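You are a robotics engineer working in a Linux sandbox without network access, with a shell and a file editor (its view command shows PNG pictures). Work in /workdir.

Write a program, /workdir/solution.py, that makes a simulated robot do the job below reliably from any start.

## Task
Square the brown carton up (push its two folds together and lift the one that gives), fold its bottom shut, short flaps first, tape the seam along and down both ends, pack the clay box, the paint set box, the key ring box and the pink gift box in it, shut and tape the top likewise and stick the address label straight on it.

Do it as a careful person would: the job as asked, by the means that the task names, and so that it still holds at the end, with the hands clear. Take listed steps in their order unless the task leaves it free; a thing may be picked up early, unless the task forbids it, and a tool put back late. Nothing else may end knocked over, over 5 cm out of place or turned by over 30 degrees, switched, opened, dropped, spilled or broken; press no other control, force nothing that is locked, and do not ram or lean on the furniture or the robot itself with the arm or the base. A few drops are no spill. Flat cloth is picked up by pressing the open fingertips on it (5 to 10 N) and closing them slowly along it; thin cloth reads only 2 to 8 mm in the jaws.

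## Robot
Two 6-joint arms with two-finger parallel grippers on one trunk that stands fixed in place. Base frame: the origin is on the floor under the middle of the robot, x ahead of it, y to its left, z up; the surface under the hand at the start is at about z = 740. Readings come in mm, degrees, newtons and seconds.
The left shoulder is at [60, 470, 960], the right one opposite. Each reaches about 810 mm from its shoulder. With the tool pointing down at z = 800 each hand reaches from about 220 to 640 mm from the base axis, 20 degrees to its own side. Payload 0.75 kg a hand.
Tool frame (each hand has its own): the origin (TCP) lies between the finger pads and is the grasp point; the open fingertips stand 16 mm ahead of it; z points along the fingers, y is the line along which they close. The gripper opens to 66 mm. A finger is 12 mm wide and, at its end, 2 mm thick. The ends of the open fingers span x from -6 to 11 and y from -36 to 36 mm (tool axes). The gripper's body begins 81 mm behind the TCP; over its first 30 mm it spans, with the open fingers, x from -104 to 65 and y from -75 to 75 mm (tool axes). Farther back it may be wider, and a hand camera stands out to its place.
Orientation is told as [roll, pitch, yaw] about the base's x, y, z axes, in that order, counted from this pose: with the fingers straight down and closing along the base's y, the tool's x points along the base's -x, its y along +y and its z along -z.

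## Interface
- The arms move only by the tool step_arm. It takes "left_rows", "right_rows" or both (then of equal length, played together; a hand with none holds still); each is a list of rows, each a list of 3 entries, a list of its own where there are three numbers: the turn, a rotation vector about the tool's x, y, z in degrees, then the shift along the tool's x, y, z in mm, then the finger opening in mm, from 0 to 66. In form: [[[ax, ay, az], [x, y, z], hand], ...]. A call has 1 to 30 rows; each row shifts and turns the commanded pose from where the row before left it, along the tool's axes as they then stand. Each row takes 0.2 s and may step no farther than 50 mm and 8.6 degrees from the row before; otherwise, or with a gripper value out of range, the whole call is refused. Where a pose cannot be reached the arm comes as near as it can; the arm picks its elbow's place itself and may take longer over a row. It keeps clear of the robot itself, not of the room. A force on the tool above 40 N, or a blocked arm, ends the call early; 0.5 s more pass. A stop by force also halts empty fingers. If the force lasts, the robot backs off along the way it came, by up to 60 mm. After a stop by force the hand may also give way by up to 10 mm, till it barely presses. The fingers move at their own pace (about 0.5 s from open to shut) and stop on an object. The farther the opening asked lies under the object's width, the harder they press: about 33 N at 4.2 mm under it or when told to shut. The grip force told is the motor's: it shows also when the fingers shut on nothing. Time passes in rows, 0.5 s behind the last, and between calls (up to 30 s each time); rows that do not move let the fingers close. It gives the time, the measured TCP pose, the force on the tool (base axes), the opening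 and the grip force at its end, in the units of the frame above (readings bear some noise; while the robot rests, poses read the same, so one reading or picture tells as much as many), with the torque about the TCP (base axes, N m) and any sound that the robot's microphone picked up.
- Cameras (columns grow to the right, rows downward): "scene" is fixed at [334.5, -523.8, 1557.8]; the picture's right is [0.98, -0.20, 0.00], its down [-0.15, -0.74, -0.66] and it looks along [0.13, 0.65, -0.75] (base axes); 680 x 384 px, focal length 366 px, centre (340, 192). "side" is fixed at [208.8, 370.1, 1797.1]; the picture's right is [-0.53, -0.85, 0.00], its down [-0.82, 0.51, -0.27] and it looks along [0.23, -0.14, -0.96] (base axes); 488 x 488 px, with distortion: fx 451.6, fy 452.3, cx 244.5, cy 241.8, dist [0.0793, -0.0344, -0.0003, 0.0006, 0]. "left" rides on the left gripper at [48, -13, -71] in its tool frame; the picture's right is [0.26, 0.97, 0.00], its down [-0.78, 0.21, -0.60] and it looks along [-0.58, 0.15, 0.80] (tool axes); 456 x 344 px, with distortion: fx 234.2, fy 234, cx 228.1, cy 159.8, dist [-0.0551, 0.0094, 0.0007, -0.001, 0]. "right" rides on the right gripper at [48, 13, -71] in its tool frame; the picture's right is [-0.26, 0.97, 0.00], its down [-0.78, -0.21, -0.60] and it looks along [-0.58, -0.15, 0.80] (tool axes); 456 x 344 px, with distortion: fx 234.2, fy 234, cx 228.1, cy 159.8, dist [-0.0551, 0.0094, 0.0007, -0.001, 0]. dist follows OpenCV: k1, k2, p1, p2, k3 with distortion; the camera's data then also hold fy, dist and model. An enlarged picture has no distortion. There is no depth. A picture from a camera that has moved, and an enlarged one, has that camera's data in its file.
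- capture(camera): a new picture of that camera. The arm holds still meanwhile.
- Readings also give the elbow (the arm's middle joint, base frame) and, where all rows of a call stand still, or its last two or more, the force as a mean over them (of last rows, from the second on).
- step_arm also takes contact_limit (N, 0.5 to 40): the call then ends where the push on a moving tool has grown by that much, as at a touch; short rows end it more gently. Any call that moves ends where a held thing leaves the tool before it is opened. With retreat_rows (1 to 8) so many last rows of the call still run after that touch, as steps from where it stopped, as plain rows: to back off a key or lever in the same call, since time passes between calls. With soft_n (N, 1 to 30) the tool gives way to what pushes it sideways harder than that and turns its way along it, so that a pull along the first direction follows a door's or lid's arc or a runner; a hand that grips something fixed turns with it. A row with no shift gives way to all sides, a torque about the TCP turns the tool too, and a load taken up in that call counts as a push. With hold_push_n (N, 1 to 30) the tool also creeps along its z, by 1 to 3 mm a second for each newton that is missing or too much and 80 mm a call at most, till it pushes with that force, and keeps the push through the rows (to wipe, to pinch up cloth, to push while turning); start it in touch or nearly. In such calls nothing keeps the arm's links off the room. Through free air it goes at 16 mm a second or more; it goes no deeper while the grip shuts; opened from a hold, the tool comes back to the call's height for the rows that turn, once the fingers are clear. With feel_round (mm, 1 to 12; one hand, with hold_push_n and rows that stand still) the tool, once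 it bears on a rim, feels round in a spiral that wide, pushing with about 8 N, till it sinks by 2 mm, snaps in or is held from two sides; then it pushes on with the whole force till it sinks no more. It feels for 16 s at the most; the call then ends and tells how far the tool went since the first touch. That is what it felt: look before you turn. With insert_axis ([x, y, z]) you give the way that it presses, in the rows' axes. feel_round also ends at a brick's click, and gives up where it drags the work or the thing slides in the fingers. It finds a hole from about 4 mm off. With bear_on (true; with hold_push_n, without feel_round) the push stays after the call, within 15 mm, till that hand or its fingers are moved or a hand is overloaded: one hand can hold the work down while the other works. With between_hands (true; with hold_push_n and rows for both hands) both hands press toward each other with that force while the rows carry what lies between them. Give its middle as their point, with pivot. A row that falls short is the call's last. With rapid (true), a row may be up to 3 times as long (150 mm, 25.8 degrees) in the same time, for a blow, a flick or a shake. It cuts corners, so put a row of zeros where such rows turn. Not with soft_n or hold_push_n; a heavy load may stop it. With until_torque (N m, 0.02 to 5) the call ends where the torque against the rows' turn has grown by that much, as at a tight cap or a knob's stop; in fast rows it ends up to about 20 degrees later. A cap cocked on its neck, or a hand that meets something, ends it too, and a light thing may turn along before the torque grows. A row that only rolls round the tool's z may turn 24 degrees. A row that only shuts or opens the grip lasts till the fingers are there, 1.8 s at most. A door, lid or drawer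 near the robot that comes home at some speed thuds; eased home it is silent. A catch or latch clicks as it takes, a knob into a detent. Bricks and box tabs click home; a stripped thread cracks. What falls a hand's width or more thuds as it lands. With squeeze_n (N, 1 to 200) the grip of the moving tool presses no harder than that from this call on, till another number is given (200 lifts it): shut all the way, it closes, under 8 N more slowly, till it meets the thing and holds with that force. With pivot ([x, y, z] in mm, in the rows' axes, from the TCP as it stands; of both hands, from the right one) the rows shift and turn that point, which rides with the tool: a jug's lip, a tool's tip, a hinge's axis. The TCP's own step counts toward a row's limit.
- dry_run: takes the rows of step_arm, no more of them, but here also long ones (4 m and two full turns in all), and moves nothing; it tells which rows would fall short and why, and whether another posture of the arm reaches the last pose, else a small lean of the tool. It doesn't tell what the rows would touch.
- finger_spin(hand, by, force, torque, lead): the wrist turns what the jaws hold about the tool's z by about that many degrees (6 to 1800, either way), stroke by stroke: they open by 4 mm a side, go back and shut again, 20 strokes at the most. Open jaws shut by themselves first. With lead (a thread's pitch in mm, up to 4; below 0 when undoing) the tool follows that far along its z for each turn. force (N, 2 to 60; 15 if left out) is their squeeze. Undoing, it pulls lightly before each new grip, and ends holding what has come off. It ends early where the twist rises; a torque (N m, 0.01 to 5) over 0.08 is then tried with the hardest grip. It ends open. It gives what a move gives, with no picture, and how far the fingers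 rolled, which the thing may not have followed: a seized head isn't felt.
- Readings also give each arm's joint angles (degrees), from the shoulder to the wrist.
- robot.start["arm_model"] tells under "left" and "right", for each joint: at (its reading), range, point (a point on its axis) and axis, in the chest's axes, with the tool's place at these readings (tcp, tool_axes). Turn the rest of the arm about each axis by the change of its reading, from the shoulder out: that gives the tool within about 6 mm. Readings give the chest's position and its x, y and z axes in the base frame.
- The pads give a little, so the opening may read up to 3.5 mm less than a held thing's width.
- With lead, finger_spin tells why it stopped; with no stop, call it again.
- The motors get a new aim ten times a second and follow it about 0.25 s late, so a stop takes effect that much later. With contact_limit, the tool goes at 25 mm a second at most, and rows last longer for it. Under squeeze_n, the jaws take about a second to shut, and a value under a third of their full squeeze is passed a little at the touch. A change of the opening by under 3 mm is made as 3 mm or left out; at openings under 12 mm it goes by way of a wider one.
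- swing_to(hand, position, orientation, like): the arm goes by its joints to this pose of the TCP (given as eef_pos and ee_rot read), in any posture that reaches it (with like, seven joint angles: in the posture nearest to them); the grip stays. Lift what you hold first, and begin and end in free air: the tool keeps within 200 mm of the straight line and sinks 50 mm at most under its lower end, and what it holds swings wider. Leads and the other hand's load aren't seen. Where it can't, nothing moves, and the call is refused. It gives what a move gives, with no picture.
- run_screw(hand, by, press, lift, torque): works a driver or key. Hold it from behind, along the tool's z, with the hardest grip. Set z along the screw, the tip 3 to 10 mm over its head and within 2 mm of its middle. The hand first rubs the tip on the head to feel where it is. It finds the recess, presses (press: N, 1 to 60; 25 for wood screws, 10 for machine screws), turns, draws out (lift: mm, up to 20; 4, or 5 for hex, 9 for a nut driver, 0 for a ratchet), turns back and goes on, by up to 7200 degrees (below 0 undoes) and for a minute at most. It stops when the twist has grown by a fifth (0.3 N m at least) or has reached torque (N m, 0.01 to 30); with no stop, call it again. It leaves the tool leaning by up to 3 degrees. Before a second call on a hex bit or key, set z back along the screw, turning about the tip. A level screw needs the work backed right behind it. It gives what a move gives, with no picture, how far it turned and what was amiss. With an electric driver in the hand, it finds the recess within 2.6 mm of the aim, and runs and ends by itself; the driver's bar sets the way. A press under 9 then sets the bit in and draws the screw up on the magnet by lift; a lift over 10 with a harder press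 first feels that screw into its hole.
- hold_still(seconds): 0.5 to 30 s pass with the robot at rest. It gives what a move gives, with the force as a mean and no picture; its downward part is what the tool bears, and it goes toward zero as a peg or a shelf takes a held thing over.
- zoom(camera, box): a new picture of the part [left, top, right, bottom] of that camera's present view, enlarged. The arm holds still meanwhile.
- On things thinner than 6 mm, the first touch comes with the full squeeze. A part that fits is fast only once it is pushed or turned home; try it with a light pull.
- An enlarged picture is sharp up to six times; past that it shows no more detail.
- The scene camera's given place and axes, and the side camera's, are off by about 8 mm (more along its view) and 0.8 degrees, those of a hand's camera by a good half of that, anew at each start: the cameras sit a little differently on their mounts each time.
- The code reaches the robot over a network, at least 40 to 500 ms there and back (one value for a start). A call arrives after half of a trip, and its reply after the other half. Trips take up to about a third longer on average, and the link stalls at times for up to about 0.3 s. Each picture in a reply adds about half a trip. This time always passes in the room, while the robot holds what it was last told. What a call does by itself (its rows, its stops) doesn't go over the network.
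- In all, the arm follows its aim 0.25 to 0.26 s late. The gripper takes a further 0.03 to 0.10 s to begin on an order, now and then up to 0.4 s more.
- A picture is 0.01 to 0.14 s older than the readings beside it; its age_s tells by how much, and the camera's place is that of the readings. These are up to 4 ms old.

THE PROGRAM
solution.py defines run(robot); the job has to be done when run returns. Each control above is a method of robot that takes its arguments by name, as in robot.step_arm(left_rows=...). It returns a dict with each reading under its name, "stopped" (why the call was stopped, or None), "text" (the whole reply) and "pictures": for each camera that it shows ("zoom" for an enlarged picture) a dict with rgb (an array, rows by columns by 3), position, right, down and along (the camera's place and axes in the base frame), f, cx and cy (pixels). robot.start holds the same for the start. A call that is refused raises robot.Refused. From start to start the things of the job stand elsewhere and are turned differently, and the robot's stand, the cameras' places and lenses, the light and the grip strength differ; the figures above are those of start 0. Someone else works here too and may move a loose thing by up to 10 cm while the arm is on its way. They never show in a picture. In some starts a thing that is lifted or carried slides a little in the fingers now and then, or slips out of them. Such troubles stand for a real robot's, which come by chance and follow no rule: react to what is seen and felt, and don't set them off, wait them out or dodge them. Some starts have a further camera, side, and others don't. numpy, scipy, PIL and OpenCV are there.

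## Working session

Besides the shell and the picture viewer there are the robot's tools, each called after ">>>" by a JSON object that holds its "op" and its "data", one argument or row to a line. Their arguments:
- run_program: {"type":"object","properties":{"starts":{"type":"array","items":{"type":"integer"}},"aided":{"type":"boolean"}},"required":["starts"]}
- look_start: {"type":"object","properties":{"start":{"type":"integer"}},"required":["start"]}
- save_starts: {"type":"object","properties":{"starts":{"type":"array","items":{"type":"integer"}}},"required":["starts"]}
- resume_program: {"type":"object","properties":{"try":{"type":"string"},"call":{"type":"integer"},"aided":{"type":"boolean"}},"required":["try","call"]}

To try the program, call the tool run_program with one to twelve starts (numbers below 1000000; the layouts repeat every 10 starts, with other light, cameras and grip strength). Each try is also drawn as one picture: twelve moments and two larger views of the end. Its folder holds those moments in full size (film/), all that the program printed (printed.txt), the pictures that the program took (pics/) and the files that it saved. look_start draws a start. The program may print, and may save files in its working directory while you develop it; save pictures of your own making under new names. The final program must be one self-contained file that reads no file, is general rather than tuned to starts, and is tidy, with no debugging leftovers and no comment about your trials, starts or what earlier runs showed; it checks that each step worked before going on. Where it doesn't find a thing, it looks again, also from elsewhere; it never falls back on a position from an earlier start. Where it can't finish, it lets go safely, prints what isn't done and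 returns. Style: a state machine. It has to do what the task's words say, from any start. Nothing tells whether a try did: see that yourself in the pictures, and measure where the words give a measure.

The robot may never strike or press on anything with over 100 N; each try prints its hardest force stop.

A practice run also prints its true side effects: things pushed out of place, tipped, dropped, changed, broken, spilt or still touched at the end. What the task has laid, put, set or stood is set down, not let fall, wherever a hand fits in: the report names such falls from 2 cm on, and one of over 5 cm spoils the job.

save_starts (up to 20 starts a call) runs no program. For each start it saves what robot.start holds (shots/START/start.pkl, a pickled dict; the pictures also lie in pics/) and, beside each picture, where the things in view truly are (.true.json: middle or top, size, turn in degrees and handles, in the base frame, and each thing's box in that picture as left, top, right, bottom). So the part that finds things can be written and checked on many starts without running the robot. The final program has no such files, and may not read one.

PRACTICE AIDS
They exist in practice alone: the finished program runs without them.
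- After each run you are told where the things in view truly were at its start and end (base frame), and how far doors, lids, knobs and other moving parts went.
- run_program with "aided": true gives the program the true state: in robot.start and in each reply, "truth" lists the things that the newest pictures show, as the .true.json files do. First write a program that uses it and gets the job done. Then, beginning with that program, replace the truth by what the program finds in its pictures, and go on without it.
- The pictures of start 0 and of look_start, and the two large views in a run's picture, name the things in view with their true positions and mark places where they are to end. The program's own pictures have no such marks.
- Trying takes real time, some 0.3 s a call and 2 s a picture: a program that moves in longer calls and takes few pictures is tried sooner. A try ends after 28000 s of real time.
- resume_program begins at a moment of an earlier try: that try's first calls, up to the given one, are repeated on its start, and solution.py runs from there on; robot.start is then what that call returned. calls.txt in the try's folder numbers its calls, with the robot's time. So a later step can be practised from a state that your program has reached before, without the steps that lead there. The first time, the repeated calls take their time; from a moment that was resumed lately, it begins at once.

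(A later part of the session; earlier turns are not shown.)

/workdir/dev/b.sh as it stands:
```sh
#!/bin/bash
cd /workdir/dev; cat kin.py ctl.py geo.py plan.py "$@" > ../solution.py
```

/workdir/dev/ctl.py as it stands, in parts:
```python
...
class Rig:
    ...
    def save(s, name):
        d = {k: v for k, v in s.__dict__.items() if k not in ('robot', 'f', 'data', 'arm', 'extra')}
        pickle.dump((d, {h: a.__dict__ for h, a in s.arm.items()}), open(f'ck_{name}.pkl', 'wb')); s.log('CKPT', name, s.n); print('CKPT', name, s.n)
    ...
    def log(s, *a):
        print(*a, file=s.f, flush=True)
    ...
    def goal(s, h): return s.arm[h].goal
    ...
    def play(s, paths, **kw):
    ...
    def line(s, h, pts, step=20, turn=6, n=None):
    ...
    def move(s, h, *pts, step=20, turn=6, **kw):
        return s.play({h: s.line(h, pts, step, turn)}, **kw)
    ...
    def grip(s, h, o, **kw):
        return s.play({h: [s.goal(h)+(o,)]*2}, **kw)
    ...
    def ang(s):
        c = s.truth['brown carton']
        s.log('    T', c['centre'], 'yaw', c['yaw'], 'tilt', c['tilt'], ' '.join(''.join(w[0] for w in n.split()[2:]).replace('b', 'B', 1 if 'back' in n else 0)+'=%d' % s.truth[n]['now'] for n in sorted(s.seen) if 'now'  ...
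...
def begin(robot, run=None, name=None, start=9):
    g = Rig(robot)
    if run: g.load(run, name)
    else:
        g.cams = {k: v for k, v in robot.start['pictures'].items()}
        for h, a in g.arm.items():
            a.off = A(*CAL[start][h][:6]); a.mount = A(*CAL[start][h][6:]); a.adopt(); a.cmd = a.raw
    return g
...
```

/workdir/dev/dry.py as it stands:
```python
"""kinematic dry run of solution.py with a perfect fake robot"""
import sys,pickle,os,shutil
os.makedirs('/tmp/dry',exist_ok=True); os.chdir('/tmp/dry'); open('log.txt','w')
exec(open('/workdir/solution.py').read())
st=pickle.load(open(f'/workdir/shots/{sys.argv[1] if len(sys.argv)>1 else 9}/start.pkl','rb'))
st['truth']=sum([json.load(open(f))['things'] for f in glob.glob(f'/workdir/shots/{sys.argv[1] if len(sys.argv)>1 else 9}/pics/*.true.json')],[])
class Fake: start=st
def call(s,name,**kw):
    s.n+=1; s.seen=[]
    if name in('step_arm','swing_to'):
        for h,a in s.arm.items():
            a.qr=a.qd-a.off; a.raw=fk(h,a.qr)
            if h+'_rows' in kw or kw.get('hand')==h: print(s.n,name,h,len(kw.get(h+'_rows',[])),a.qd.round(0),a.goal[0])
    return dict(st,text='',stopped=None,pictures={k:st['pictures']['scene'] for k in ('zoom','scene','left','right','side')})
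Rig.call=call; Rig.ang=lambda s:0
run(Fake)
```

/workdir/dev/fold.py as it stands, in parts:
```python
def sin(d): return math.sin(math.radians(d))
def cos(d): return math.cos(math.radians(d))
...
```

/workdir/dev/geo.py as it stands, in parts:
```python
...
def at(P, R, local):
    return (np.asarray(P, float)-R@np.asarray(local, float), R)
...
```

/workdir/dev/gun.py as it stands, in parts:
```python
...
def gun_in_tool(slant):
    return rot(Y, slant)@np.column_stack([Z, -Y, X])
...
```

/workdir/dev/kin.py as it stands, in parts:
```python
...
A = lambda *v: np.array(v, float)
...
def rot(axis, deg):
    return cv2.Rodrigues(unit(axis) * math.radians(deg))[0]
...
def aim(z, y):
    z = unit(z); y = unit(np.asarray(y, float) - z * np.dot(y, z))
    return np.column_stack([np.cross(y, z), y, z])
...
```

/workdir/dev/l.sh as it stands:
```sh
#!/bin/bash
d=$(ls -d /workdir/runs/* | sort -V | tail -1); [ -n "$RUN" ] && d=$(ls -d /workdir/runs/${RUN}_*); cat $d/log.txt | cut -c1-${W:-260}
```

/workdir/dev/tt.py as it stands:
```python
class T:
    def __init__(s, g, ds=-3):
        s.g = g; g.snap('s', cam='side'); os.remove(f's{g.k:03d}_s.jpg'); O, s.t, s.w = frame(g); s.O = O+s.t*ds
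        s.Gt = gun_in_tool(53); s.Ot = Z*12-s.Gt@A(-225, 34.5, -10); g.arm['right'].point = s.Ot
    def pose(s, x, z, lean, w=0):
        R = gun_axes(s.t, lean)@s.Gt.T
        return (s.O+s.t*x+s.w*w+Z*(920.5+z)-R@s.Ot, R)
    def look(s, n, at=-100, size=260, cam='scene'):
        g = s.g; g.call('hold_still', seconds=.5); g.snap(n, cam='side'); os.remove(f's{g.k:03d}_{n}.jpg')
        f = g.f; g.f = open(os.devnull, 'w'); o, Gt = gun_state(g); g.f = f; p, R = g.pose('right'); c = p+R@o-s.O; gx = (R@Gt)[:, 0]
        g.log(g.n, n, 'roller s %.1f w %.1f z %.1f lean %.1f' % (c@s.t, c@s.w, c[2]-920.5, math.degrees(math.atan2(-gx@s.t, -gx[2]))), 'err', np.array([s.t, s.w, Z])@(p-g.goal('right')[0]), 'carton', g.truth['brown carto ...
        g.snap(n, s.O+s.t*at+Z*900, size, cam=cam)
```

View /workdir/pics/m.png

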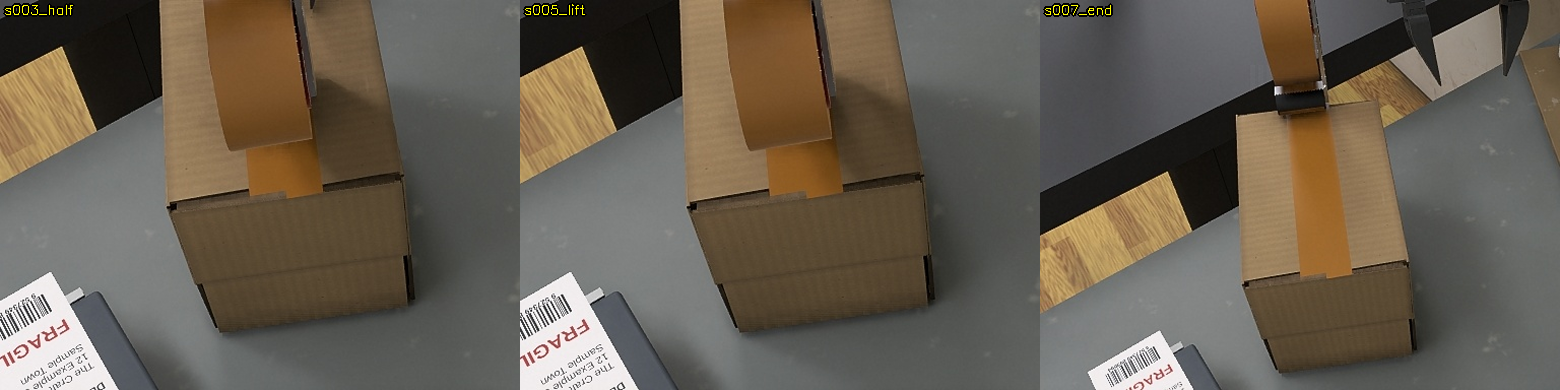

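```bash
cd /workdir/dev
cat > t39.py <<'E'
def run(robot):
    g = begin(robot, '053', 's70'); k = T(g); t = k.t; w = k.w; P = k.pose
    k.Gt = gun_in_tool(70.7); k.Ot = A(217.2, 34.8, 77.9); g.arm['right'].point = k.Ot
    mv = lambda *w, **kw: g.move('right', *w, **dict(dict(step=5, turn=2), **kw))
    def st(*w):
        mv(*w); p, R = g.pose('right'); c = p+R@k.Ot-k.O
        g.log(g.n, 's %.1f w %.1f z %.1f' % (c@t, c@k.w, c[2]-920.5)); return 'rip' in g.r['text']
    def Q(s, z, lean, w, yaw):
        p, R = P(s, z, lean, w); return at(p+R@k.Ot, rot(Z, yaw)@R, k.Ot)
    for ww, yaw, f in ((-6, 2.6, 7), (-6, 2.6, 12), (6, -3, 12), (0, 7, 12)):
        g.log('\nTRIAL', ww, yaw, f)
        mv(Q(-135, -62, -8, ww, yaw)); hit = st(Q(-125.5, -62, -8, ww, yaw)+(0, t*f))
        for z in range(-52, -5, 10): hit |= st(Q(-125.5, z, -8, ww, yaw))
        mv(Q(-135, -12, -8, ww, yaw)+(0, t*0))
        if hit: break
    mv(P(-150, 30, 10, 4), P(-125, 50, 30, 4)); k.look('away')
E
./b.sh fold.py gun.py tt.py t39.py; DRY=1 python3 dry.py 9 | tail -1
```

```text
221 step_arm right 7 [ 45.   8.  82.  30.  19. -62.] [ 459.1  -31.7 1187.7]
```

>>> {"op": "resume_program", "data": {
  "try": "runs/053_start9",
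  "call": 210,
  "aided": true
}}

```text
start 9: the program ran to its end; ended at 351 s after 14 calls; force stops 0; side effects: carton back bottom is still touched; carton front bottom is still touched; ca gun is still touched; picture: runs/056_start9/film.png
truly, at the start (base frame, mm): brown carton middle [430.0, 100.0, 742.0], turned -90.0 degrees; clay box middle [344.0, 476.0, 765.0], turned 67.0 degrees; brown carton inside top [385.0, 100.0, 818.0], turned -90.0 degrees; paint set box middle [415.0, 441.0, 763.0], turned 60.0 degrees; key ring box middle [487.0, 406.0, 761.0], turned 70.0 degrees; pink gift box middle [559.0, 371.0, 767.0], turned 57.0 degrees; address label middle [469.0, -250.0, 815.0], turned -90.0 degrees; brown carton back bottom flap middle [341.0, -50.0, 751.0], turned to 0.0 degrees (shut 90.0, open 0.0); brown carton back wall middle [430.0, -50.0, 751.0], turned to 178.0 degrees (shut 90.0, open 0.0); brown carton front bottom flap middle [341.0, 100.0, 742.0], turned to 0.0 degrees (shut 90.0, open 0.0); brown carton left bottom flap middle [345.0, 135.0, 748.0], turned to 0.0 degrees (shut 90.0, open 0.0); order ware board middle [449.0, 419.0, 744.0], turned 64.0 degrees; brown carton left wall middle [430.0, 135.0, 748.0], turned to 2.0 degrees (shut 90.0, open 0.0); door lever middle [89.0, 671.0, 1021.0], turned to -0.0 degrees (shut 0.0, open 40.0); brown carton back top flap middle [519.0, -50.0, 751.0], turned to 0.0 degrees (shut 90.0, open 0.0); brown carton front top flap middle [519.0, 100.0, 742.0], turned to 0.0 degrees (shut 90.0, open 0.0)
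truly, at the end (base frame, mm): brown carton middle [386.0, -84.0, 866.0], turned -26.0 degrees; clay box middle [344.0, 476.0, 765.0], turned 67.0 degrees; brown carton inside top [419.0, -15.0, 911.0], turned -26.0 degrees; paint set box middle [415.0, 441.0, 763.0], turned 60.0 degrees; key ring box middle [487.0, 406.0, 761.0], turned 70.0 degrees; pink gift box middle [559.0, 371.0, 767.0], turned 57.0 degrees; address label middle [469.0, -250.0, 815.0], turned -90.0 degrees; brown carton left bottom flap middle [355.0, 14.0, 909.0], turned to 96.8 degrees (shut 90.0, open 0.0); brown carton front bottom flap middle [402.0, -50.0, 917.0], turned to 90.5 degrees (shut 90.0, open 0.0); brown carton back bottom flap middle [442.0, 17.0, 917.0], turned to 90.5 degrees (shut 90.0, open 0.0); brown carton left wall middle [321.0, 32.0, 866.0], turned to 87.4 degrees (shut 90.0, open 0.0); red tape gun middle [509.0, -54.0, 1112.0], turned -27.0 degrees; brown carton back wall middle [458.0, 51.0, 866.0], turned to 92.6 degrees (shut 90.0, open 0.0); brown carton right bottom flap middle [489.0, -47.0, 908.0], turned to 97.4 degrees (shut 90.0, open 0.0); brown carton left top flap middle [321.0, 32.0, 781.0], turned to -0.0 degrees (shut 90.0, open 0.0); brown carton right wall middle [523.0, -65.0, 866.0], turned to 87.4 degrees (shut 90.0, open 0.0)
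truly, parts that move: brown carton back bottom flap turns from 90 (shut) to 0 (open) degrees: 0 at the start, 0 to 90.5 on the way, 90.5 at the end; brown carton back wall turns from 90 (shut) to 0 (open) degrees: 178 at the start, 92.6 to 178 on the way, 92.6 at the end; brown carton front bottom flap turns from 90 (shut) to 0 (open) degrees: 0 at the start, 0 to 90.5 on the way, 90.5 at the end; brown carton left bottom flap turns from 90 (shut) to 0 (open) degrees: 0 at the start, 0 to 96.8 on the way, 96.8 at the end; brown carton left wall turns from 90 (shut) to 0 (open) degrees: 2 at the start, 2 to 87.4 on the way, 87.4 at the end; door lever turns from 0 (shut) to 40 (open) degrees: -0 at the start, -0 to -0 on the way, -0 at the end; brown carton back top flap turns from 90 (shut) to 0 (open) degrees: 0 at the start, 0 to 0 on the way, 0 at the end; brown carton front top flap turns from 90 (shut) to 0 (open) degrees: 0 at the start, 0 to 0 on the way, 0 at the end
```

```bash
cd /workdir/dev; ./l.sh | cut -c1-200 | sed 's/  NOTE//' | tr '\n' '|'; python3 mos.py 1 520 's0*.jpg'
```

```text
|TRIAL -6 2.6 7|213 s -124.7 w -5.5 z -68.6|214 s -124.6 w -5.9 z -59.9|215 s -124.4 w -6.0 z -49.8|216 s -124.7 w -6.9 z -40.7|217 s -123.5 w -6.8 z -30.0|218 s -123.4 w -6.6 z -20.9|223 away roller s -115.0 w 3.1 z 42.7 lean 27.5 err [ 0.7  2.  -4.1] carton [386.0, -84.0, 866.0]|/workdir/runs/056_start9 1 (390, 520, 3)
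```

View /workdir/pics/m.png

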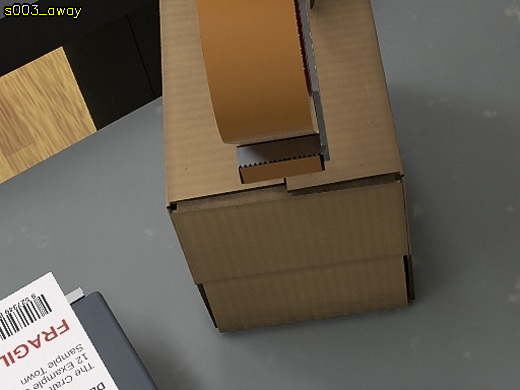

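```bash
cd /workdir/dev; sed -i "s/return 'rip' in/return 'heard' in/; s/((-6, 2.6, 7), (-6, 2.6, 12), (6, -3, 12), (0, 7, 12))/((-6, 2.6, 12), (6, -3, 12), (0, 7, 12), (0, 2, 16))/" t39.py; ./b.sh fold.py gun.py tt.py t39.py; DRY=1 python3 dry.py 9 | tail -1
```

```text
245 step_arm right 7 [ 45.   8.  82.  30.  19. -62.] [ 459.1  -31.7 1187.7]
```

>>> {"op": "resume_program", "data": {
  "try": "runs/053_start9",
  "call": 210,
  "aided": true
}}

```text
start 9: the program ran to its end; ended at 384 s after 38 calls; force stops 0; side effects: carton back bottom is still touched; carton front bottom is still touched; ca gun is still touched; picture: runs/057_start9/film.png
truly, at the start (base frame, mm): brown carton middle [430.0, 100.0, 742.0], turned -90.0 degrees; clay box middle [344.0, 476.0, 765.0], turned 67.0 degrees; brown carton inside top [385.0, 100.0, 818.0], turned -90.0 degrees; paint set box middle [415.0, 441.0, 763.0], turned 60.0 degrees; key ring box middle [487.0, 406.0, 761.0], turned 70.0 degrees; pink gift box middle [559.0, 371.0, 767.0], turned 57.0 degrees; address label middle [469.0, -250.0, 815.0], turned -90.0 degrees; brown carton back bottom flap middle [341.0, -50.0, 751.0], turned to 0.0 degrees (shut 90.0, open 0.0); brown carton back wall middle [430.0, -50.0, 751.0], turned to 178.0 degrees (shut 90.0, open 0.0); brown carton front bottom flap middle [341.0, 100.0, 742.0], turned to 0.0 degrees (shut 90.0, open 0.0); brown carton left bottom flap middle [345.0, 135.0, 748.0], turned to 0.0 degrees (shut 90.0, open 0.0); order ware board middle [449.0, 419.0, 744.0], turned 64.0 degrees; brown carton left wall middle [430.0, 135.0, 748.0], turned to 2.0 degrees (shut 90.0, open 0.0); door lever middle [89.0, 671.0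, 1021.0], turned to -0.0 degrees (shut 0.0, open 40.0); brown carton back top flap middle [519.0, -50.0, 751.0], turned to 0.0 degrees (shut 90.0, open 0.0); brown carton front top flap middle [519.0, 100.0, 742.0], turned to 0.0 degrees (shut 90.0, open 0.0)
truly, at the end (base frame, mm): brown carton middle [386.0, -84.0, 866.0], turned -26.0 degrees; clay box middle [344.0, 476.0, 765.0], turned 67.0 degrees; brown carton inside top [419.0, -15.0, 911.0], turned -26.0 degrees; paint set box middle [415.0, 441.0, 763.0], turned 60.0 degrees; key ring box middle [487.0, 406.0, 761.0], turned 70.0 degrees; pink gift box middle [559.0, 371.0, 767.0], turned 57.0 degrees; address label middle [469.0, -250.0, 815.0], turned -90.0 degrees; brown carton left bottom flap middle [355.0, 14.0, 909.0], turned to 96.8 degrees (shut 90.0, open 0.0); brown carton front bottom flap middle [402.0, -50.0, 917.0], turned to 90.5 degrees (shut 90.0, open 0.0); brown carton back bottom flap middle [442.0, 17.0, 917.0], turned to 90.5 degrees (shut 90.0, open 0.0); brown carton left wall middle [321.0, 32.0, 866.0], turned to 87.4 degrees (shut 90.0, open 0.0); brown carton back wall middle [458.0, 51.0, 866.0], turned to 92.6 degrees (shut 90.0, open 0.0); red tape gun middle [509.0, -57.0, 1105.0], turned -29.0 degrees; brown carton right bottom flap middle [489.0, -47.0, 908.0], turned to 97.4 degrees (shut 90.0, open 0.0); brown carton left top flap middle [321.0, 32.0, 781.0], turned to -0.0 degrees (shut 90.0, open 0.0); brown carton right wall middle [523.0, -65.0, 866.0], turned to 87.4 degrees (shut 90.0, open 0.0)
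truly, parts that move: brown carton back bottom flap turns from 90 (shut) to 0 (open) degrees: 0 at the start, 0 to 90.5 on the way, 90.5 at the end; brown carton back wall turns from 90 (shut) to 0 (open) degrees: 178 at the start, 92.6 to 178 on the way, 92.6 at the end; brown carton front bottom flap turns from 90 (shut) to 0 (open) degrees: 0 at the start, 0 to 90.5 on the way, 90.5 at the end; brown carton left bottom flap turns from 90 (shut) to 0 (open) degrees: 0 at the start, 0 to 96.8 on the way, 96.8 at the end; brown carton left wall turns from 90 (shut) to 0 (open) degrees: 2 at the start, 2 to 87.4 on the way, 87.4 at the end; door lever turns from 0 (shut) to 40 (open) degrees: -0 at the start, -0 to -0 on the way, -0 at the end; brown carton back top flap turns from 90 (shut) to 0 (open) degrees: 0 at the start, 0 to 0 on the way, 0 at the end; brown carton front top flap turns from 90 (shut) to 0 (open) degrees: 0 at the start, 0 to 0 on the way, 0 at the end
```

```bash
cd /workdir/dev; ./l.sh | cut -c1-200 | sed 's/  NOTE//' | tr '\n' '|'; python3 mos.py 1 520 's0*.jpg'
```

```text
|TRIAL -6 2.6 12|213 s -112.7 w -1.1 z -68.3|214 s -112.3 w -2.3 z -59.4|215 s -111.9 w -2.7 z -50.4|216 s -111.1 w -2.8 z -40.4|217 s -111.2 w -1.9 z -29.0|218 s -111.5 w -2.3 z -20.0||TRIAL 6 -3 12|221 s -111.0 w 10.6 z -68.7|222 s -108.8 w 9.1 z -60.8|223 s -109.1 w 10.6 z -48.4|224 s -107.7 w 9.7 z -40.0|225 s -108.2 w 9.5 z -32.1|226 s -107.7 w 9.1 z -21.4||TRIAL 0 7 12|229 s -110.5 w 3.8 z -68.6|230 s -110.7 w 3.2 z -60.3|231 s -109.9 w 3.1 z -50.9|232 s -109.5 w 3.0 z -41.4|233 s -109.5 w 3.4 z -30.1|234 s -110.0 w 3.1 z -20.5||TRIAL 0 2 16|237 s -98.2 w 7.9 z -68.1|238 s -97.5 w 6.3 z -61.4|239 s -97.3 w 6.3 z -52.8|240 s -96.9 w 5.5 z -40.9|241 s -97.5 w 5.7 z -31.7|242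 s -97.6 w 6.2 z -20.5|247 away roller s -116.3 w -2.6 z 35.7 lean 27.5 err [ 2.2  1.  -5.8] carton [386.0, -84.0, 866.0]|/workdir/runs/057_start9 1 (390, 520, 3)
```

View /workdir/pics/m.png

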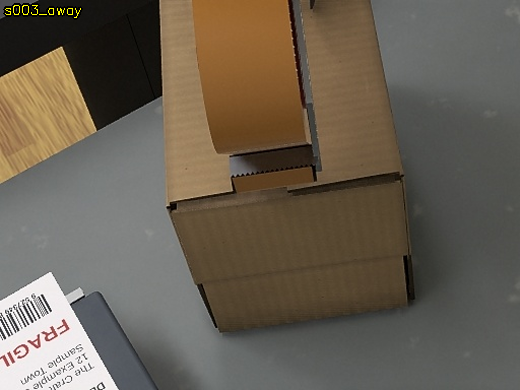

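```bash
cd /workdir/dev
cat > t40.py <<'E'
def run(robot):
    g = begin(robot, '053', 's70'); k = T(g); t = k.t; w = k.w; P = k.pose
    k.Gt = gun_in_tool(70.7); k.Ot = A(217.2, 34.8, 77.9); g.arm['right'].point = k.Ot
    mv = lambda *w, **kw: g.move('right', *w, **dict(dict(step=5, turn=2), **kw))
    def st(*w, **kw):
        mv(*w, **kw); p, R = g.pose('right'); c = p+R@k.Ot-k.O
        g.log(g.n, 's %.1f w %.1f z %.1f' % (c@t, c@k.w, c[2]-920.5))
    mv(P(-150, 30, 0, 2), P(-108, 30, 0, 2), step=12)
    st(P(-108, 12, 0, 2)+(0, -Z*7))
    st(P(-108, 28, 0, 2)+(0, t*0), P(-138, 28, -4, 2), P(-138, -8, -8, 2))
    st(P(-125.5, -8, -8, 2)+(0, t*6))
    for z in range(-14, -63, -6): st(P(-125.5, z, -8, 2))
    st(P(-125.5, -10, -8, 2))
    st(P(-135, -6, -8, 2)+(0, t*0), P(-135, 28, -4, 2), P(-112, 28, 0, 2), P(-112, 12, 0, 2)+(0, -Z*7))
    st(P(-30, 12, 0, 2)); k.look('half')
    pL, RL = g.goal('left'); g.move('left', (pL, RL, 66, Z*0), (pL+Z*40,), (pL+Z*60+w*170,))
    st(P(104, 12, 40, 2))
    R2 = aim(-Z*cos(35)-w*sin(35), t); p2 = at(k.O+Z*920.5-t*10+w*20, R2, (0, 0, 16))[0]
    g.move('left', (p2+Z*50+w*30, R2, 0), (p2+Z*15,)); g.move('left', (p2, R2, 0, -Z*16), step=5); k.look('hold', 0, 400); g.ang()
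    g.save('hold')
    st(P(104, 28, 42, 2)+(0, t*0), P(140, 28, 45, 2), P(140, -8, 45, 2))
    st(P(125.5, -8, 45, 2)+(0, -t*6))
    for z in range(-14, -63, -6): st(P(125.5, z, 45, 2))
    k.look('down', 0, 400, 'side'); g.ang(); g.save('down')
    st(P(135, -60, 45, 2)+(0, t*0))
    for lean in (35, 25, 15): st(P(150, -60, lean, 2))
    for s in (165, 180, 195, 210): st(P(s, -60, 15, 2))
    k.look('off', 0, 400, 'side'); k.look('off', 0, 400)
E
./b.sh fold.py gun.py tt.py t40.py; DRY=1 python3 dry.py 9 | tail -32
```

```text
222 step_arm right 2 [ 23.  30.  66.  68.  45. -70.] [ 595.1 -100.3 1094.2]
223 step_arm right 2 [ 23.  30.  67.  69.  44. -71.] [ 595.1 -100.3 1088.2]
224 step_arm right 2 [ 23.  30.  67.  70.  44. -73.] [ 595.1 -100.3 1082.2]
225 step_arm right 11 [ 23.  30.  59.  62.  48. -61.] [ 595.1 -100.3 1134.2]
226 step_arm right 24 [ 28.  22.  66.  57.  41. -62.] [ 554.4  -80.4 1163.2]
227 step_arm right 17 [ 37.  13.  79.  55.  31. -60.] [ 480.7  -44.5 1163.2]
231 step_arm left 15 [ 42.   9.  99. -14.  40.  24.] [454.5 158.1 994.1]
232 step_arm right 30 [ 61.   4.  94. -21.  10.   0.] [ 348.    20.2 1147.2]
233 step_arm right 29 [ 84.  10.  92. -82.  32.  48.] [ 219.6   82.8 1131.6]
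234 step_arm left 22 [ 40.  49.  41.  34.  82. 101.] [444.1   5.5 948.6]
235 step_arm left 4 [ 40.  49.  44.  34.  80. 100.] [444.1   5.5 933.6]
CKPT hold 238
239 step_arm right 21 [ 92.  16.  91. -88.  40.  53.] [ 172.1  106.  1100.3]
240 step_arm right 3 [ 90.  15.  92. -90.  39.  54.] [ 185.1   99.7 1100.3]
241 step_arm right 2 [ 90.  15.  93. -91.  39.  56.] [ 185.1   99.7 1094.3]
242 step_arm right 2 [ 90.  15.  94. -92.  39.  57.] [ 185.1   99.7 1088.3]
243 step_arm right 2 [ 90.  16.  94. -94.  39.  59.] [ 185.1   99.7 1082.3]
244 step_arm right 2 [ 90.  16.  95. -95.  39.  61.] [ 185.1   99.7 1076.3]
245 step_arm right 2 [ 90.  17.  96. -96.  39.  62.] [ 185.1   99.7 1070.3]
246 step_arm right 2 [ 90.  17.  96. -97.  39.  64.] [ 185.1   99.7 1064.3]
247 step_arm right 2 [ 90.  17.  97. -99.  39.  65.] [ 185.1   99.7 1058.3]
248 step_arm right 2 [  90.   18.   97. -100.   39.   67.] [ 185.1   99.7 1052.3]
249 step_arm right 2 [  90.   18.   98. -101.   39.   68.] [ 185.1   99.7 1046.3]
CKPT down 252
253 step_arm right 2 [ 91.  19.  97. -99.  40.  67.] [ 176.6  103.8 1048.3]
254 step_arm right 6 [ 88.  15.  97. -94.  34.  69.] [ 194.3   95.2 1069.5]
255 step_arm right 9 [ 81.  10.  99. -91.  24.  73.] [ 228.3   78.6 1084.3]
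256 step_arm right 9 [ 74.   8. 101. -86.  14.  75.] [ 264.2   61.1 1092.4]
257 step_arm right 4 [ 76.   8. 100. -85.  16.  75.] [ 250.7   67.7 1092.4]
258 step_arm right 4 [ 78.   9.  99. -84.  19.  74.] [ 237.2   74.3 1092.4]
259 step_arm right 4 [ 80.   9.  98. -83.  21.  74.] [ 223.7   80.8 1092.4]
260 step_arm right 4 [ 82.  10.  97. -83.  23.  74.] [ 210.2   87.4 1092.4]
```

>>> {"op": "resume_program", "data": {
  "try": "runs/053_start9",
  "call": 210,
  "aided": true
}}

```text
start 9: the program ran to its end; ended at 424 s after 56 calls; force stops 0; side effects: carton back bottom is still touched; ca gun is still touched; picture: runs/058_start9/film.png
truly, at the start (base frame, mm): brown carton middle [430.0, 100.0, 742.0], turned -90.0 degrees; clay box middle [344.0, 476.0, 765.0], turned 67.0 degrees; brown carton inside top [385.0, 100.0, 818.0], turned -90.0 degrees; paint set box middle [415.0, 441.0, 763.0], turned 60.0 degrees; key ring box middle [487.0, 406.0, 761.0], turned 70.0 degrees; pink gift box middle [559.0, 371.0, 767.0], turned 57.0 degrees; address label middle [469.0, -250.0, 815.0], turned -90.0 degrees; brown carton back bottom flap middle [341.0, -50.0, 751.0], turned to 0.0 degrees (shut 90.0, open 0.0); brown carton back wall middle [430.0, -50.0, 751.0], turned to 178.0 degrees (shut 90.0, open 0.0); brown carton front bottom flap middle [341.0, 100.0, 742.0], turned to 0.0 degrees (shut 90.0, open 0.0); brown carton left bottom flap middle [345.0, 135.0, 748.0], turned to 0.0 degrees (shut 90.0, open 0.0); order ware board middle [449.0, 419.0, 744.0], turned 64.0 degrees; brown carton left wall middle [430.0, 135.0, 748.0], turned to 2.0 degrees (shut 90.0, open 0.0); door lever middle [89.0, 671.0, 1021.0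], turned to -0.0 degrees (shut 0.0, open 40.0); brown carton back top flap middle [519.0, -50.0, 751.0], turned to 0.0 degrees (shut 90.0, open 0.0); brown carton front top flap middle [519.0, 100.0, 742.0], turned to 0.0 degrees (shut 90.0, open 0.0)
truly, at the end (base frame, mm): brown carton middle [385.0, -85.0, 866.0], turned -26.0 degrees; clay box middle [344.0, 476.0, 765.0], turned 67.0 degrees; brown carton inside top [419.0, -16.0, 911.0], turned -26.0 degrees; paint set box middle [415.0, 441.0, 763.0], turned 60.0 degrees; key ring box middle [487.0, 406.0, 761.0], turned 70.0 degrees; pink gift box middle [559.0, 371.0, 767.0], turned 57.0 degrees; address label middle [469.0, -250.0, 815.0], turned -90.0 degrees; brown carton back bottom flap middle [441.0, 16.0, 917.0], turned to 90.5 degrees (shut 90.0, open 0.0); brown carton front bottom flap middle [402.0, -51.0, 917.0], turned to 90.1 degrees (shut 90.0, open 0.0); brown carton right bottom flap middle [489.0, -48.0, 908.0], turned to 97.4 degrees (shut 90.0, open 0.0); brown carton back wall middle [458.0, 50.0, 866.0], turned to 92.6 degrees (shut 90.0, open 0.0); brown carton left bottom flap middle [354.0, 13.0, 909.0], turned to 96.6 degrees (shut 90.0, open 0.0); red tape gun middle [242.0, 69.0, 1006.0], turned -28.0 degrees; brown carton right wall middle [522.0, -66.0, 866.0], turned to 87.4 degrees (shut 90.0, open 0.0); brown carton left wall middle [321.0, 31.0, 866.0], turned to 87.4 degrees (shut 90.0, open 0.0); brown carton back top flap middle [458.0, 50.0, 778.0], turned to -0.6 degrees (shut 90.0, open 0.0)
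truly, parts that move: brown carton back bottom flap turns from 90 (shut) to 0 (open) degrees: 0 at the start, 0 to 90.5 on the way, 90.5 at the end; brown carton back wall turns from 90 (shut) to 0 (open) degrees: 178 at the start, 92.6 to 178 on the way, 92.6 at the end; brown carton front bottom flap turns from 90 (shut) to 0 (open) degrees: 0 at the start, 0 to 90.5 on the way, 90.1 at the end; brown carton left bottom flap turns from 90 (shut) to 0 (open) degrees: 0 at the start, 0 to 96.8 on the way, 96.6 at the end; brown carton left wall turns from 90 (shut) to 0 (open) degrees: 2 at the start, 2 to 87.4 on the way, 87.4 at the end; door lever turns from 0 (shut) to 40 (open) degrees: -0 at the start, -0 to -0 on the way, -0 at the end; brown carton back top flap turns from 90 (shut) to 0 (open) degrees: 0 at the start, -0.6 to 0.6 on the way, -0.6 at the end; brown carton front top flap turns from 90 (shut) to 0 (open) degrees: 0 at the start, 0 to 0 on the way, 0 at the end
CKPT hold 238
CKPT down 252
```

```bash
cd /workdir/dev; ./l.sh | cut -c1-200 | sed 's/  NOTE//' | tr '\n' '|'; python3 mos.py 5 380 's0*.jpg'
```

```text
 213 heard: rip|213 s -104.4 w 1.9 z 9.3|214 s -136.4 w 1.8 z -6.0|215 s -125.7 w 1.6 z -14.3|216 s -124.9 w 1.5 z -20.5|217 s -124.5 w 1.5 z -26.2|218 s -124.5 w 2.3 z -32.0|219 s -124.5 w 1.6 z -37.6|220 s -124.3 w 1.6 z -42.7|221 s -124.3 w 2.6 z -45.1|222 s -123.8 w 0.8 z -55.2|223 s -124.2 w 2.9 z -55.0|224 s -124.1 w 3.0 z -60.9|225 s -123.9 w 1.1 z -18.5|226 s -110.3 w -0.0 z 9.8| 227 heard: rip, rip|227 s -31.3 w 1.7 z 10.7|229 half roller s -32.2 w -0.3 z 9.0 lean -0.0 err [-2.   0.7 -2.4] carton [386.0, -84.0, 866.0]| 232 heard: rip, rip, rip| 233 heard: rip, rip, rip|233 s 99.7 w -2.3 z 7.8|237 hold roller s 95.7 w -6.1 z 10.8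 lean 42.2 err [-1.8  0.5 -5.6] carton [385.0, -85.0, 866.0]|    T [385.0, -85.0, 866.0] yaw -26.0 tilt 90 Bbf=90 Btf=0 Bw=92 fbf=90 lbf=96 lw=87 rbf=97 rw=87|CKPT hold 238|239 s 145.2 w 0.2 z -14.1|240 s 121.9 w -2.1 z -15.9|241 s 121.8 w -0.9 z -18.3|242 s 121.8 w -0.2 z -24.2|243 s 120.8 w 1.2 z -29.0|244 s 121.0 w 0.8 z -36.2|245 s 121.2 w 0.8 z -42.2| 246 heard: snap|246 s 120.8 w 0.7 z -47.7|247 s 120.4 w 1.2 z -54.5|248 s 120.4 w 1.0 z -59.0|249 s 120.0 w 0.9 z -64.9|251 down roller s 126.2 w -1.3 z -69.8 lean 41.6 err [-11.    1.    1.3] carton [385.0, -85.0, 866.0]|    T [385.0, -85.0, 866.0] yaw -26.0 tilt 90 Bbf=90 Btf=0 Bw=92 fbf=90 lbf=96 lw=87 rbf=97 rw=87|CKPT down 252|253 s 140.3 w -1.3 z -66.8|254 s 155.0 w 1.3 z -67.1|255 s 154.1 w 2.1 z -64.8|256 s 161.0 w 3.6 z -60.5|257 s 167.4 w 1.2 z -62.5|258 s 182.7 w 0.6 z -64.4|259 s 196.6 w 0.5 z -63.2|260 s 211.6 w 1.0 z -61.6|262 off roller s 217.3 w -2.7 z -63.7 lean 12.9 err [-2.   0.4 -2.2] carton [385.0, -85.0, 866.0]|265 off roller s 217.3 w -2.7 z -63.7 lean 12.9 err [-1.9  0.7 -1.4] carton [385.0, -85.0, 866.0]|/workdir/runs/058_start9 5 (380, 1900, 3)
```

View /workdir/pics/m.png

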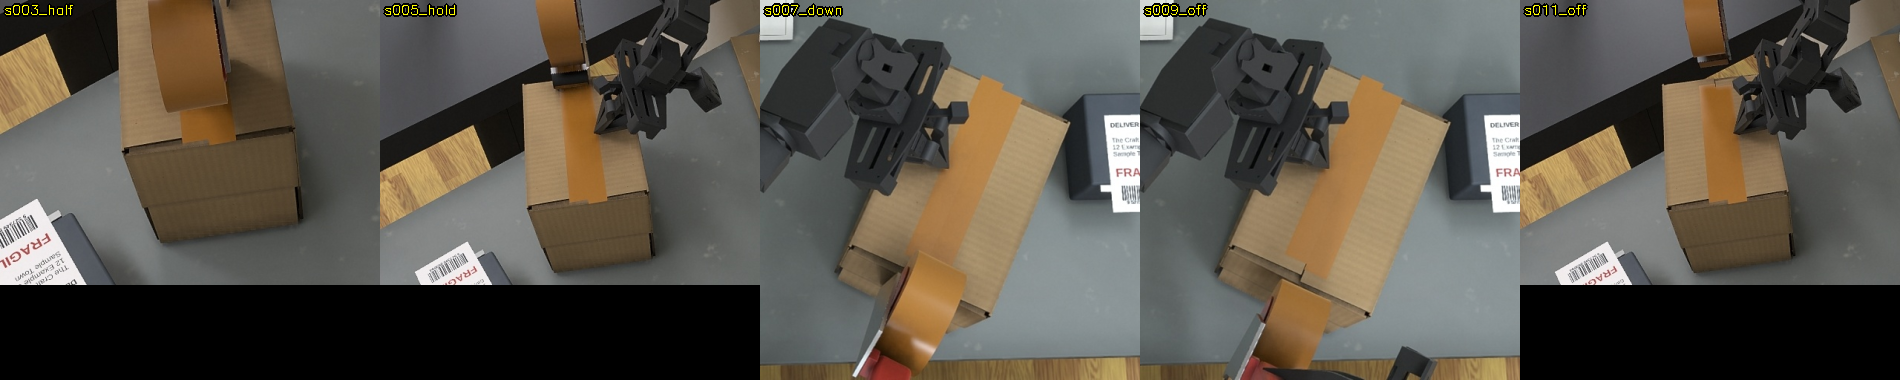

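```bash
cd /workdir/dev
cat > t41.py <<'E'
def run(robot):
    g = begin(robot, '053', 's70'); k = T(g); t = k.t; w = k.w; P = k.pose
    k.Gt = gun_in_tool(70.7); k.Ot = A(217.2, 34.8, 77.9); g.arm['right'].point = k.Ot
    mv = lambda *w, **kw: g.move('right', *w, **dict(dict(step=5, turn=2), **kw))
    def st(*w, **kw):
        mv(*w, **kw); p, R = g.pose('right'); c = p+R@k.Ot-k.O
        g.log(g.n, 'F %.0f s %.1f w %.1f z %.1f' % (g.arm['right'].push[2], c@t, c@k.w, c[2]-920.5), 'read', g.arm['right'].force, '\n')
    mv(P(-150, 50, 0, 2), P(-108, 50, 0, 2), step=12)
    for i, f in enumerate((0, 4, 8)): st(P(-98+10*i, 50, 0, 2)+(0, Z*f))
    st(P(-105, 12, 0, 2)+(0, Z*8))
    for i, f in enumerate(range(6, -9, -1)): st(P(-100+5*i, 12, 0, 2)+(0, Z*f))
    for i, f in enumerate(range(-6, 9, 2)): st(P(-40-8*i, 12, 0, 2)+(0, Z*f))
    st(P(-96, 50, 20, 2)); k.look('end')
E
./b.sh fold.py gun.py tt.py t41.py; DRY=1 python3 dry.py 9 | tail -1
```

```text
240 step_arm right 18 [ 42.  10.  78.  35.  26. -58.] [ 467.2  -37.9 1199.2]
```

>>> {"op": "resume_program", "data": {
  "try": "runs/053_start9",
  "call": 210,
  "aided": true
}}

```text
start 9: the program ran to its end; ended at 370 s after 33 calls; force stops 0; side effects: carton back bottom is still touched; carton front bottom is still touched; ca gun is still touched; picture: runs/059_start9/film.png
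truly, at the start (base frame, mm): brown carton middle [430.0, 100.0, 742.0], turned -90.0 degrees; clay box middle [344.0, 476.0, 765.0], turned 67.0 degrees; brown carton inside top [385.0, 100.0, 818.0], turned -90.0 degrees; paint set box middle [415.0, 441.0, 763.0], turned 60.0 degrees; key ring box middle [487.0, 406.0, 761.0], turned 70.0 degrees; pink gift box middle [559.0, 371.0, 767.0], turned 57.0 degrees; address label middle [469.0, -250.0, 815.0], turned -90.0 degrees; brown carton back bottom flap middle [341.0, -50.0, 751.0], turned to 0.0 degrees (shut 90.0, open 0.0); brown carton back wall middle [430.0, -50.0, 751.0], turned to 178.0 degrees (shut 90.0, open 0.0); brown carton front bottom flap middle [341.0, 100.0, 742.0], turned to 0.0 degrees (shut 90.0, open 0.0); brown carton left bottom flap middle [345.0, 135.0, 748.0], turned to 0.0 degrees (shut 90.0, open 0.0); order ware board middle [449.0, 419.0, 744.0], turned 64.0 degrees; brown carton left wall middle [430.0, 135.0, 748.0], turned to 2.0 degrees (shut 90.0, open 0.0); door lever middle [89.0, 671.0, 1021.0], turned to -0.0 degrees (shut 0.0, open 40.0); brown carton back top flap middle [519.0, -50.0, 751.0], turned to 0.0 degrees (shut 90.0, open 0.0); brown carton front top flap middle [519.0, 100.0, 742.0], turned to 0.0 degrees (shut 90.0, open 0.0)
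truly, at the end (base frame, mm): brown carton middle [386.0, -84.0, 866.0], turned -26.0 degrees; clay box middle [344.0, 476.0, 765.0], turned 67.0 degrees; brown carton inside top [419.0, -15.0, 911.0], turned -26.0 degrees; paint set box middle [415.0, 441.0, 763.0], turned 60.0 degrees; key ring box middle [487.0, 406.0, 761.0], turned 70.0 degrees; pink gift box middle [559.0, 371.0, 767.0], turned 57.0 degrees; address label middle [469.0, -250.0, 815.0], turned -90.0 degrees; brown carton left bottom flap middle [355.0, 14.0, 909.0], turned to 96.8 degrees (shut 90.0, open 0.0); brown carton front bottom flap middle [402.0, -50.0, 917.0], turned to 90.5 degrees (shut 90.0, open 0.0); brown carton back bottom flap middle [442.0, 17.0, 917.0], turned to 90.5 degrees (shut 90.0, open 0.0); brown carton left wall middle [321.0, 32.0, 866.0], turned to 87.4 degrees (shut 90.0, open 0.0); red tape gun middle [505.0, -55.0, 1130.0], turned -23.0 degrees; brown carton back wall middle [458.0, 51.0, 866.0], turned to 92.6 degrees (shut 90.0, open 0.0); brown carton right bottom flap middle [489.0, -47.0, 908.0], turned to 97.4 degrees (shut 90.0, open 0.0); brown carton left top flap middle [321.0, 32.0, 781.0], turned to -0.0 degrees (shut 90.0, open 0.0); brown carton right wall middle [523.0, -65.0, 866.0], turned to 87.4 degrees (shut 90.0, open 0.0)
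truly, parts that move: brown carton back bottom flap turns from 90 (shut) to 0 (open) degrees: 0 at the start, 0 to 90.5 on the way, 90.5 at the end; brown carton back wall turns from 90 (shut) to 0 (open) degrees: 178 at the start, 92.6 to 178 on the way, 92.6 at the end; brown carton front bottom flap turns from 90 (shut) to 0 (open) degrees: 0 at the start, 0 to 90.5 on the way, 90.5 at the end; brown carton left bottom flap turns from 90 (shut) to 0 (open) degrees: 0 at the start, 0 to 96.8 on the way, 96.8 at the end; brown carton left wall turns from 90 (shut) to 0 (open) degrees: 2 at the start, 2 to 87.4 on the way, 87.4 at the end; door lever turns from 0 (shut) to 40 (open) degrees: -0 at the start, -0 to -0 on the way, -0 at the end; brown carton back top flap turns from 90 (shut) to 0 (open) degrees: 0 at the start, 0 to 0 on the way, 0 at the end; brown carton front top flap turns from 90 (shut) to 0 (open) degrees: 0 at the start, 0 to 0 on the way, 0 at the end
```

```bash
cd /workdir/dev; ./l.sh | grep -v '^$' | cut -c1-200 | sed 's/  NOTE//'
```

```text
213 F 0 s -95.2 w 1.9 z 45.6 read [18.2  8.7  1. ] 
214 F 4 s -83.6 w 3.9 z 52.9 read [16.3  9.8  1.4] 
215 F 8 s -74.0 w 6.4 z 59.4 read [15.9 10.2  2. ] 
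216 F 8 s -99.7 w 7.2 z 27.3 read [0.6 0.4 0.2] 
217 F 6 s -97.1 w 5.6 z 23.8 read [14.7  7.3 -0.4] 
218 F 5 s -91.5 w 4.7 z 17.7 read [15.8  8.6 -1.4] 
219 F 4 s -87.1 w 4.2 z 15.8 read [16.6  9.8 -1.8] 
220 F 3 s -82.3 w 4.2 z 12.9 read [14.7  9.6 -1.4] 
221 F 2 s -75.9 w 2.6 z 11.9 read [13.9  9.  -3. ] 
222 F 1 s -70.5 w 2.3 z 10.5 read [15.3  9.2 -0.8] 
223 F 0 s -66.1 w 3.0 z 9.7 read [15.2 10.4 -1.4] 
224 F -1 s -61.5 w 2.0 z 8.7 read [12.3  8.2 -3.2] 
225 F -2 s -58.1 w 1.6 z 8.9 read [14.2  8.8 -1.5] 
226 F -3 s -52.6 w 1.9 z 9.5 read [14.7  8.4  0.4] 
227 F -4 s -47.5 w 2.2 z 9.1 read [12.3  7.8  1. ] 
228 F -5 s -43.1 w 2.0 z 8.8 read [13.1  8.2  0.7] 
229 F -6 s -38.1 w 0.2 z 9.6 read [12.1  7.9  0.6] 
 230 heard: rip
230 F -7 s -33.2 w 0.5 z 9.4 read [11.7  8.2  2.3] 
231 F -8 s -29.6 w 0.7 z 8.8 read [12.   7.2  2.9] 
232 F -6 s -29.4 w 2.1 z 9.7 read [-9.7 -6.1 -3.8] 
233 F -4 s -38.3 w -0.4 z 9.0 read [-11.   -7.4  -6.1] 
234 F -2 s -49.3 w -0.3 z 10.0 read [-10.7  -5.8  -6.5] 
235 F 0 s -58.6 w -0.3 z 11.8 read [-10.6  -6.2  -7.6] 
236 F 2 s -66.7 w 0.3 z 14.9 read [-11.9  -6.6  -6.5] 
237 F 4 s -74.3 w 2.4 z 17.5 read [-11.6  -6.3  -6.9] 
238 F 6 s -81.3 w 3.9 z 21.9 read [-11.7  -6.3  -8.4] 
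239 F 8 s -89.5 w 3.9 z 24.5 read [-12.7  -6.5  -8.4] 
240 F 8 s -91.1 w 6.0 z 59.3 read [12.7 10.1 -0.4] 
242 end roller s -90.2 w 5.2 z 59.3 lean 19.3 err [ 2.7 -0.8  9.9] carton [386.0, -84.0, 866.0]
```

```bash
cd /workdir/dev
cat > t42.py <<'E'
def run(robot):
    g = begin(robot, '053', 's70'); k = T(g); t = k.t; w = k.w; P = k.pose
    k.Gt = gun_in_tool(70.7); k.Ot = A(217.2, 34.8, 77.9); g.arm['right'].point = k.Ot
    mv = lambda *w, **kw: g.move('right', *w, **dict(dict(step=5, turn=2), **kw))
    def st(*w, **kw):
        mv(*w, **kw); p, R = g.pose('right'); c = p+R@k.Ot-k.O
        g.log(g.n, 's %.1f w %.1f z %.1f' % (c@t, c@k.w, c[2]-920.5)); return 'heard' in g.r['text']
    g.grip('right', 0, squeeze_n=17); g.log(g.r['right_grip_force'])
    for z in (-52, -32, -12):
        for n in (5, 3, 2, 1):
            mv(P(-150, z, -10, 2)+(0, t*0), step=10)
            g.play({'right': g.line('right', [P(-125.5, z, -10, 2)+(0, t*5)], n=n)}); hit = 'heard' in g.r['text']
            p, R = g.pose('right'); c = p+R@k.Ot-k.O
            g.log('tap', z, n, 's %.1f w %.1f z %.1f' % (c@t, c@k.w, c[2]-920.5), hit, '\n')
            if hit: break
    mv(P(-150, -10, -8, 2)+(0, t*0), P(-150, 30, 10, 4), P(-125, 45, 30, 4)); k.look('away')
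E
./b.sh fold.py gun.py tt.py t42.py; DRY=1 python3 dry.py 9 | tail -1
```

```text
238 step_arm right 13 [ 45.   8.  83.  31.  18. -64.] [ 459.1  -31.7 1182.7]
```

>>> {"op": "resume_program", "data": {
  "try": "runs/053_start9",
  "call": 210,
  "aided": true
}}

```text
start 9: the program ran to its end; ended at 379 s after 31 calls; force stops 5, the hardest at 40 N; side effects: carton back bottom is still touched; carton front bottom is still touched; ca gun is still touched; picture: runs/060_start9/film.png
truly, at the start (base frame, mm): brown carton middle [430.0, 100.0, 742.0], turned -90.0 degrees; clay box middle [344.0, 476.0, 765.0], turned 67.0 degrees; brown carton inside top [385.0, 100.0, 818.0], turned -90.0 degrees; paint set box middle [415.0, 441.0, 763.0], turned 60.0 degrees; key ring box middle [487.0, 406.0, 761.0], turned 70.0 degrees; pink gift box middle [559.0, 371.0, 767.0], turned 57.0 degrees; address label middle [469.0, -250.0, 815.0], turned -90.0 degrees; brown carton back bottom flap middle [341.0, -50.0, 751.0], turned to 0.0 degrees (shut 90.0, open 0.0); brown carton back wall middle [430.0, -50.0, 751.0], turned to 178.0 degrees (shut 90.0, open 0.0); brown carton front bottom flap middle [341.0, 100.0, 742.0], turned to 0.0 degrees (shut 90.0, open 0.0); brown carton left bottom flap middle [345.0, 135.0, 748.0], turned to 0.0 degrees (shut 90.0, open 0.0); order ware board middle [449.0, 419.0, 744.0], turned 64.0 degrees; brown carton left wall middle [430.0, 135.0, 748.0], turned to 2.0 degrees (shut 90.0, open 0.0); door lever middle [89.0, 671.0, 1021.0], turned to -0.0 degrees (shut 0.0, open 40.0); brown carton back top flap middle [519.0, -50.0, 751.0], turned to 0.0 degrees (shut 90.0, open 0.0); brown carton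 front top flap middle [519.0, 100.0, 742.0], turned to 0.0 degrees (shut 90.0, open 0.0)
truly, at the end (base frame, mm): brown carton middle [387.0, -87.0, 866.0], turned -25.0 degrees; clay box middle [344.0, 476.0, 765.0], turned 67.0 degrees; brown carton inside top [420.0, -17.0, 911.0], turned -25.0 degrees; paint set box middle [415.0, 441.0, 763.0], turned 60.0 degrees; key ring box middle [487.0, 406.0, 761.0], turned 70.0 degrees; pink gift box middle [559.0, 371.0, 767.0], turned 57.0 degrees; address label middle [469.0, -250.0, 815.0], turned -90.0 degrees; brown carton left bottom flap middle [356.0, 12.0, 910.0], turned to 95.0 degrees (shut 90.0, open 0.0); brown carton front bottom flap middle [403.0, -53.0, 927.0], turned to 74.9 degrees (shut 90.0, open 0.0); brown carton back bottom flap middle [443.0, 16.0, 927.0], turned to 75.7 degrees (shut 90.0, open 0.0); brown carton left wall middle [322.0, 29.0, 866.0], turned to 87.4 degrees (shut 90.0, open 0.0); red tape gun middle [517.0, -49.0, 1098.0], turned -19.0 degrees; brown carton back wall middle [459.0, 49.0, 866.0], turned to 92.6 degrees (shut 90.0, open 0.0); brown carton right bottom flap middle [490.0, -49.0, 909.0], turned to 96.8 degrees (shut 90.0, open 0.0); brown carton left top flap middle [322.0, 29.0, 782.0], turned to -0.0 degrees (shut 90.0, open 0.0); brown carton right wall middle [524.0, -67.0, 866.0], turned to 87.4 degrees (shut 90.0, open 0.0)
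truly, parts that move: brown carton back bottom flap turns from 90 (shut) to 0 (open) degrees: 0 at the start, 0 to 90.5 on the way, 75.7 at the end; brown carton back wall turns from 90 (shut) to 0 (open) degrees: 178 at the start, 92.6 to 178 on the way, 92.6 at the end; brown carton front bottom flap turns from 90 (shut) to 0 (open) degrees: 0 at the start, 0 to 90.5 on the way, 74.9 at the end; brown carton left bottom flap turns from 90 (shut) to 0 (open) degrees: 0 at the start, 0 to 96.8 on the way, 95 at the end; brown carton left wall turns from 90 (shut) to 0 (open) degrees: 2 at the start, 2 to 87.4 on the way, 87.4 at the end; door lever turns from 0 (shut) to 40 (open) degrees: -0 at the start, -0 to -0 on the way, -0 at the end; brown carton back top flap turns from 90 (shut) to 0 (open) degrees: 0 at the start, 0 to 0 on the way, 0 at the end; brown carton front top flap turns from 90 (shut) to 0 (open) degrees: 0 at the start, 0 to 0 on the way, 0 at the end
```

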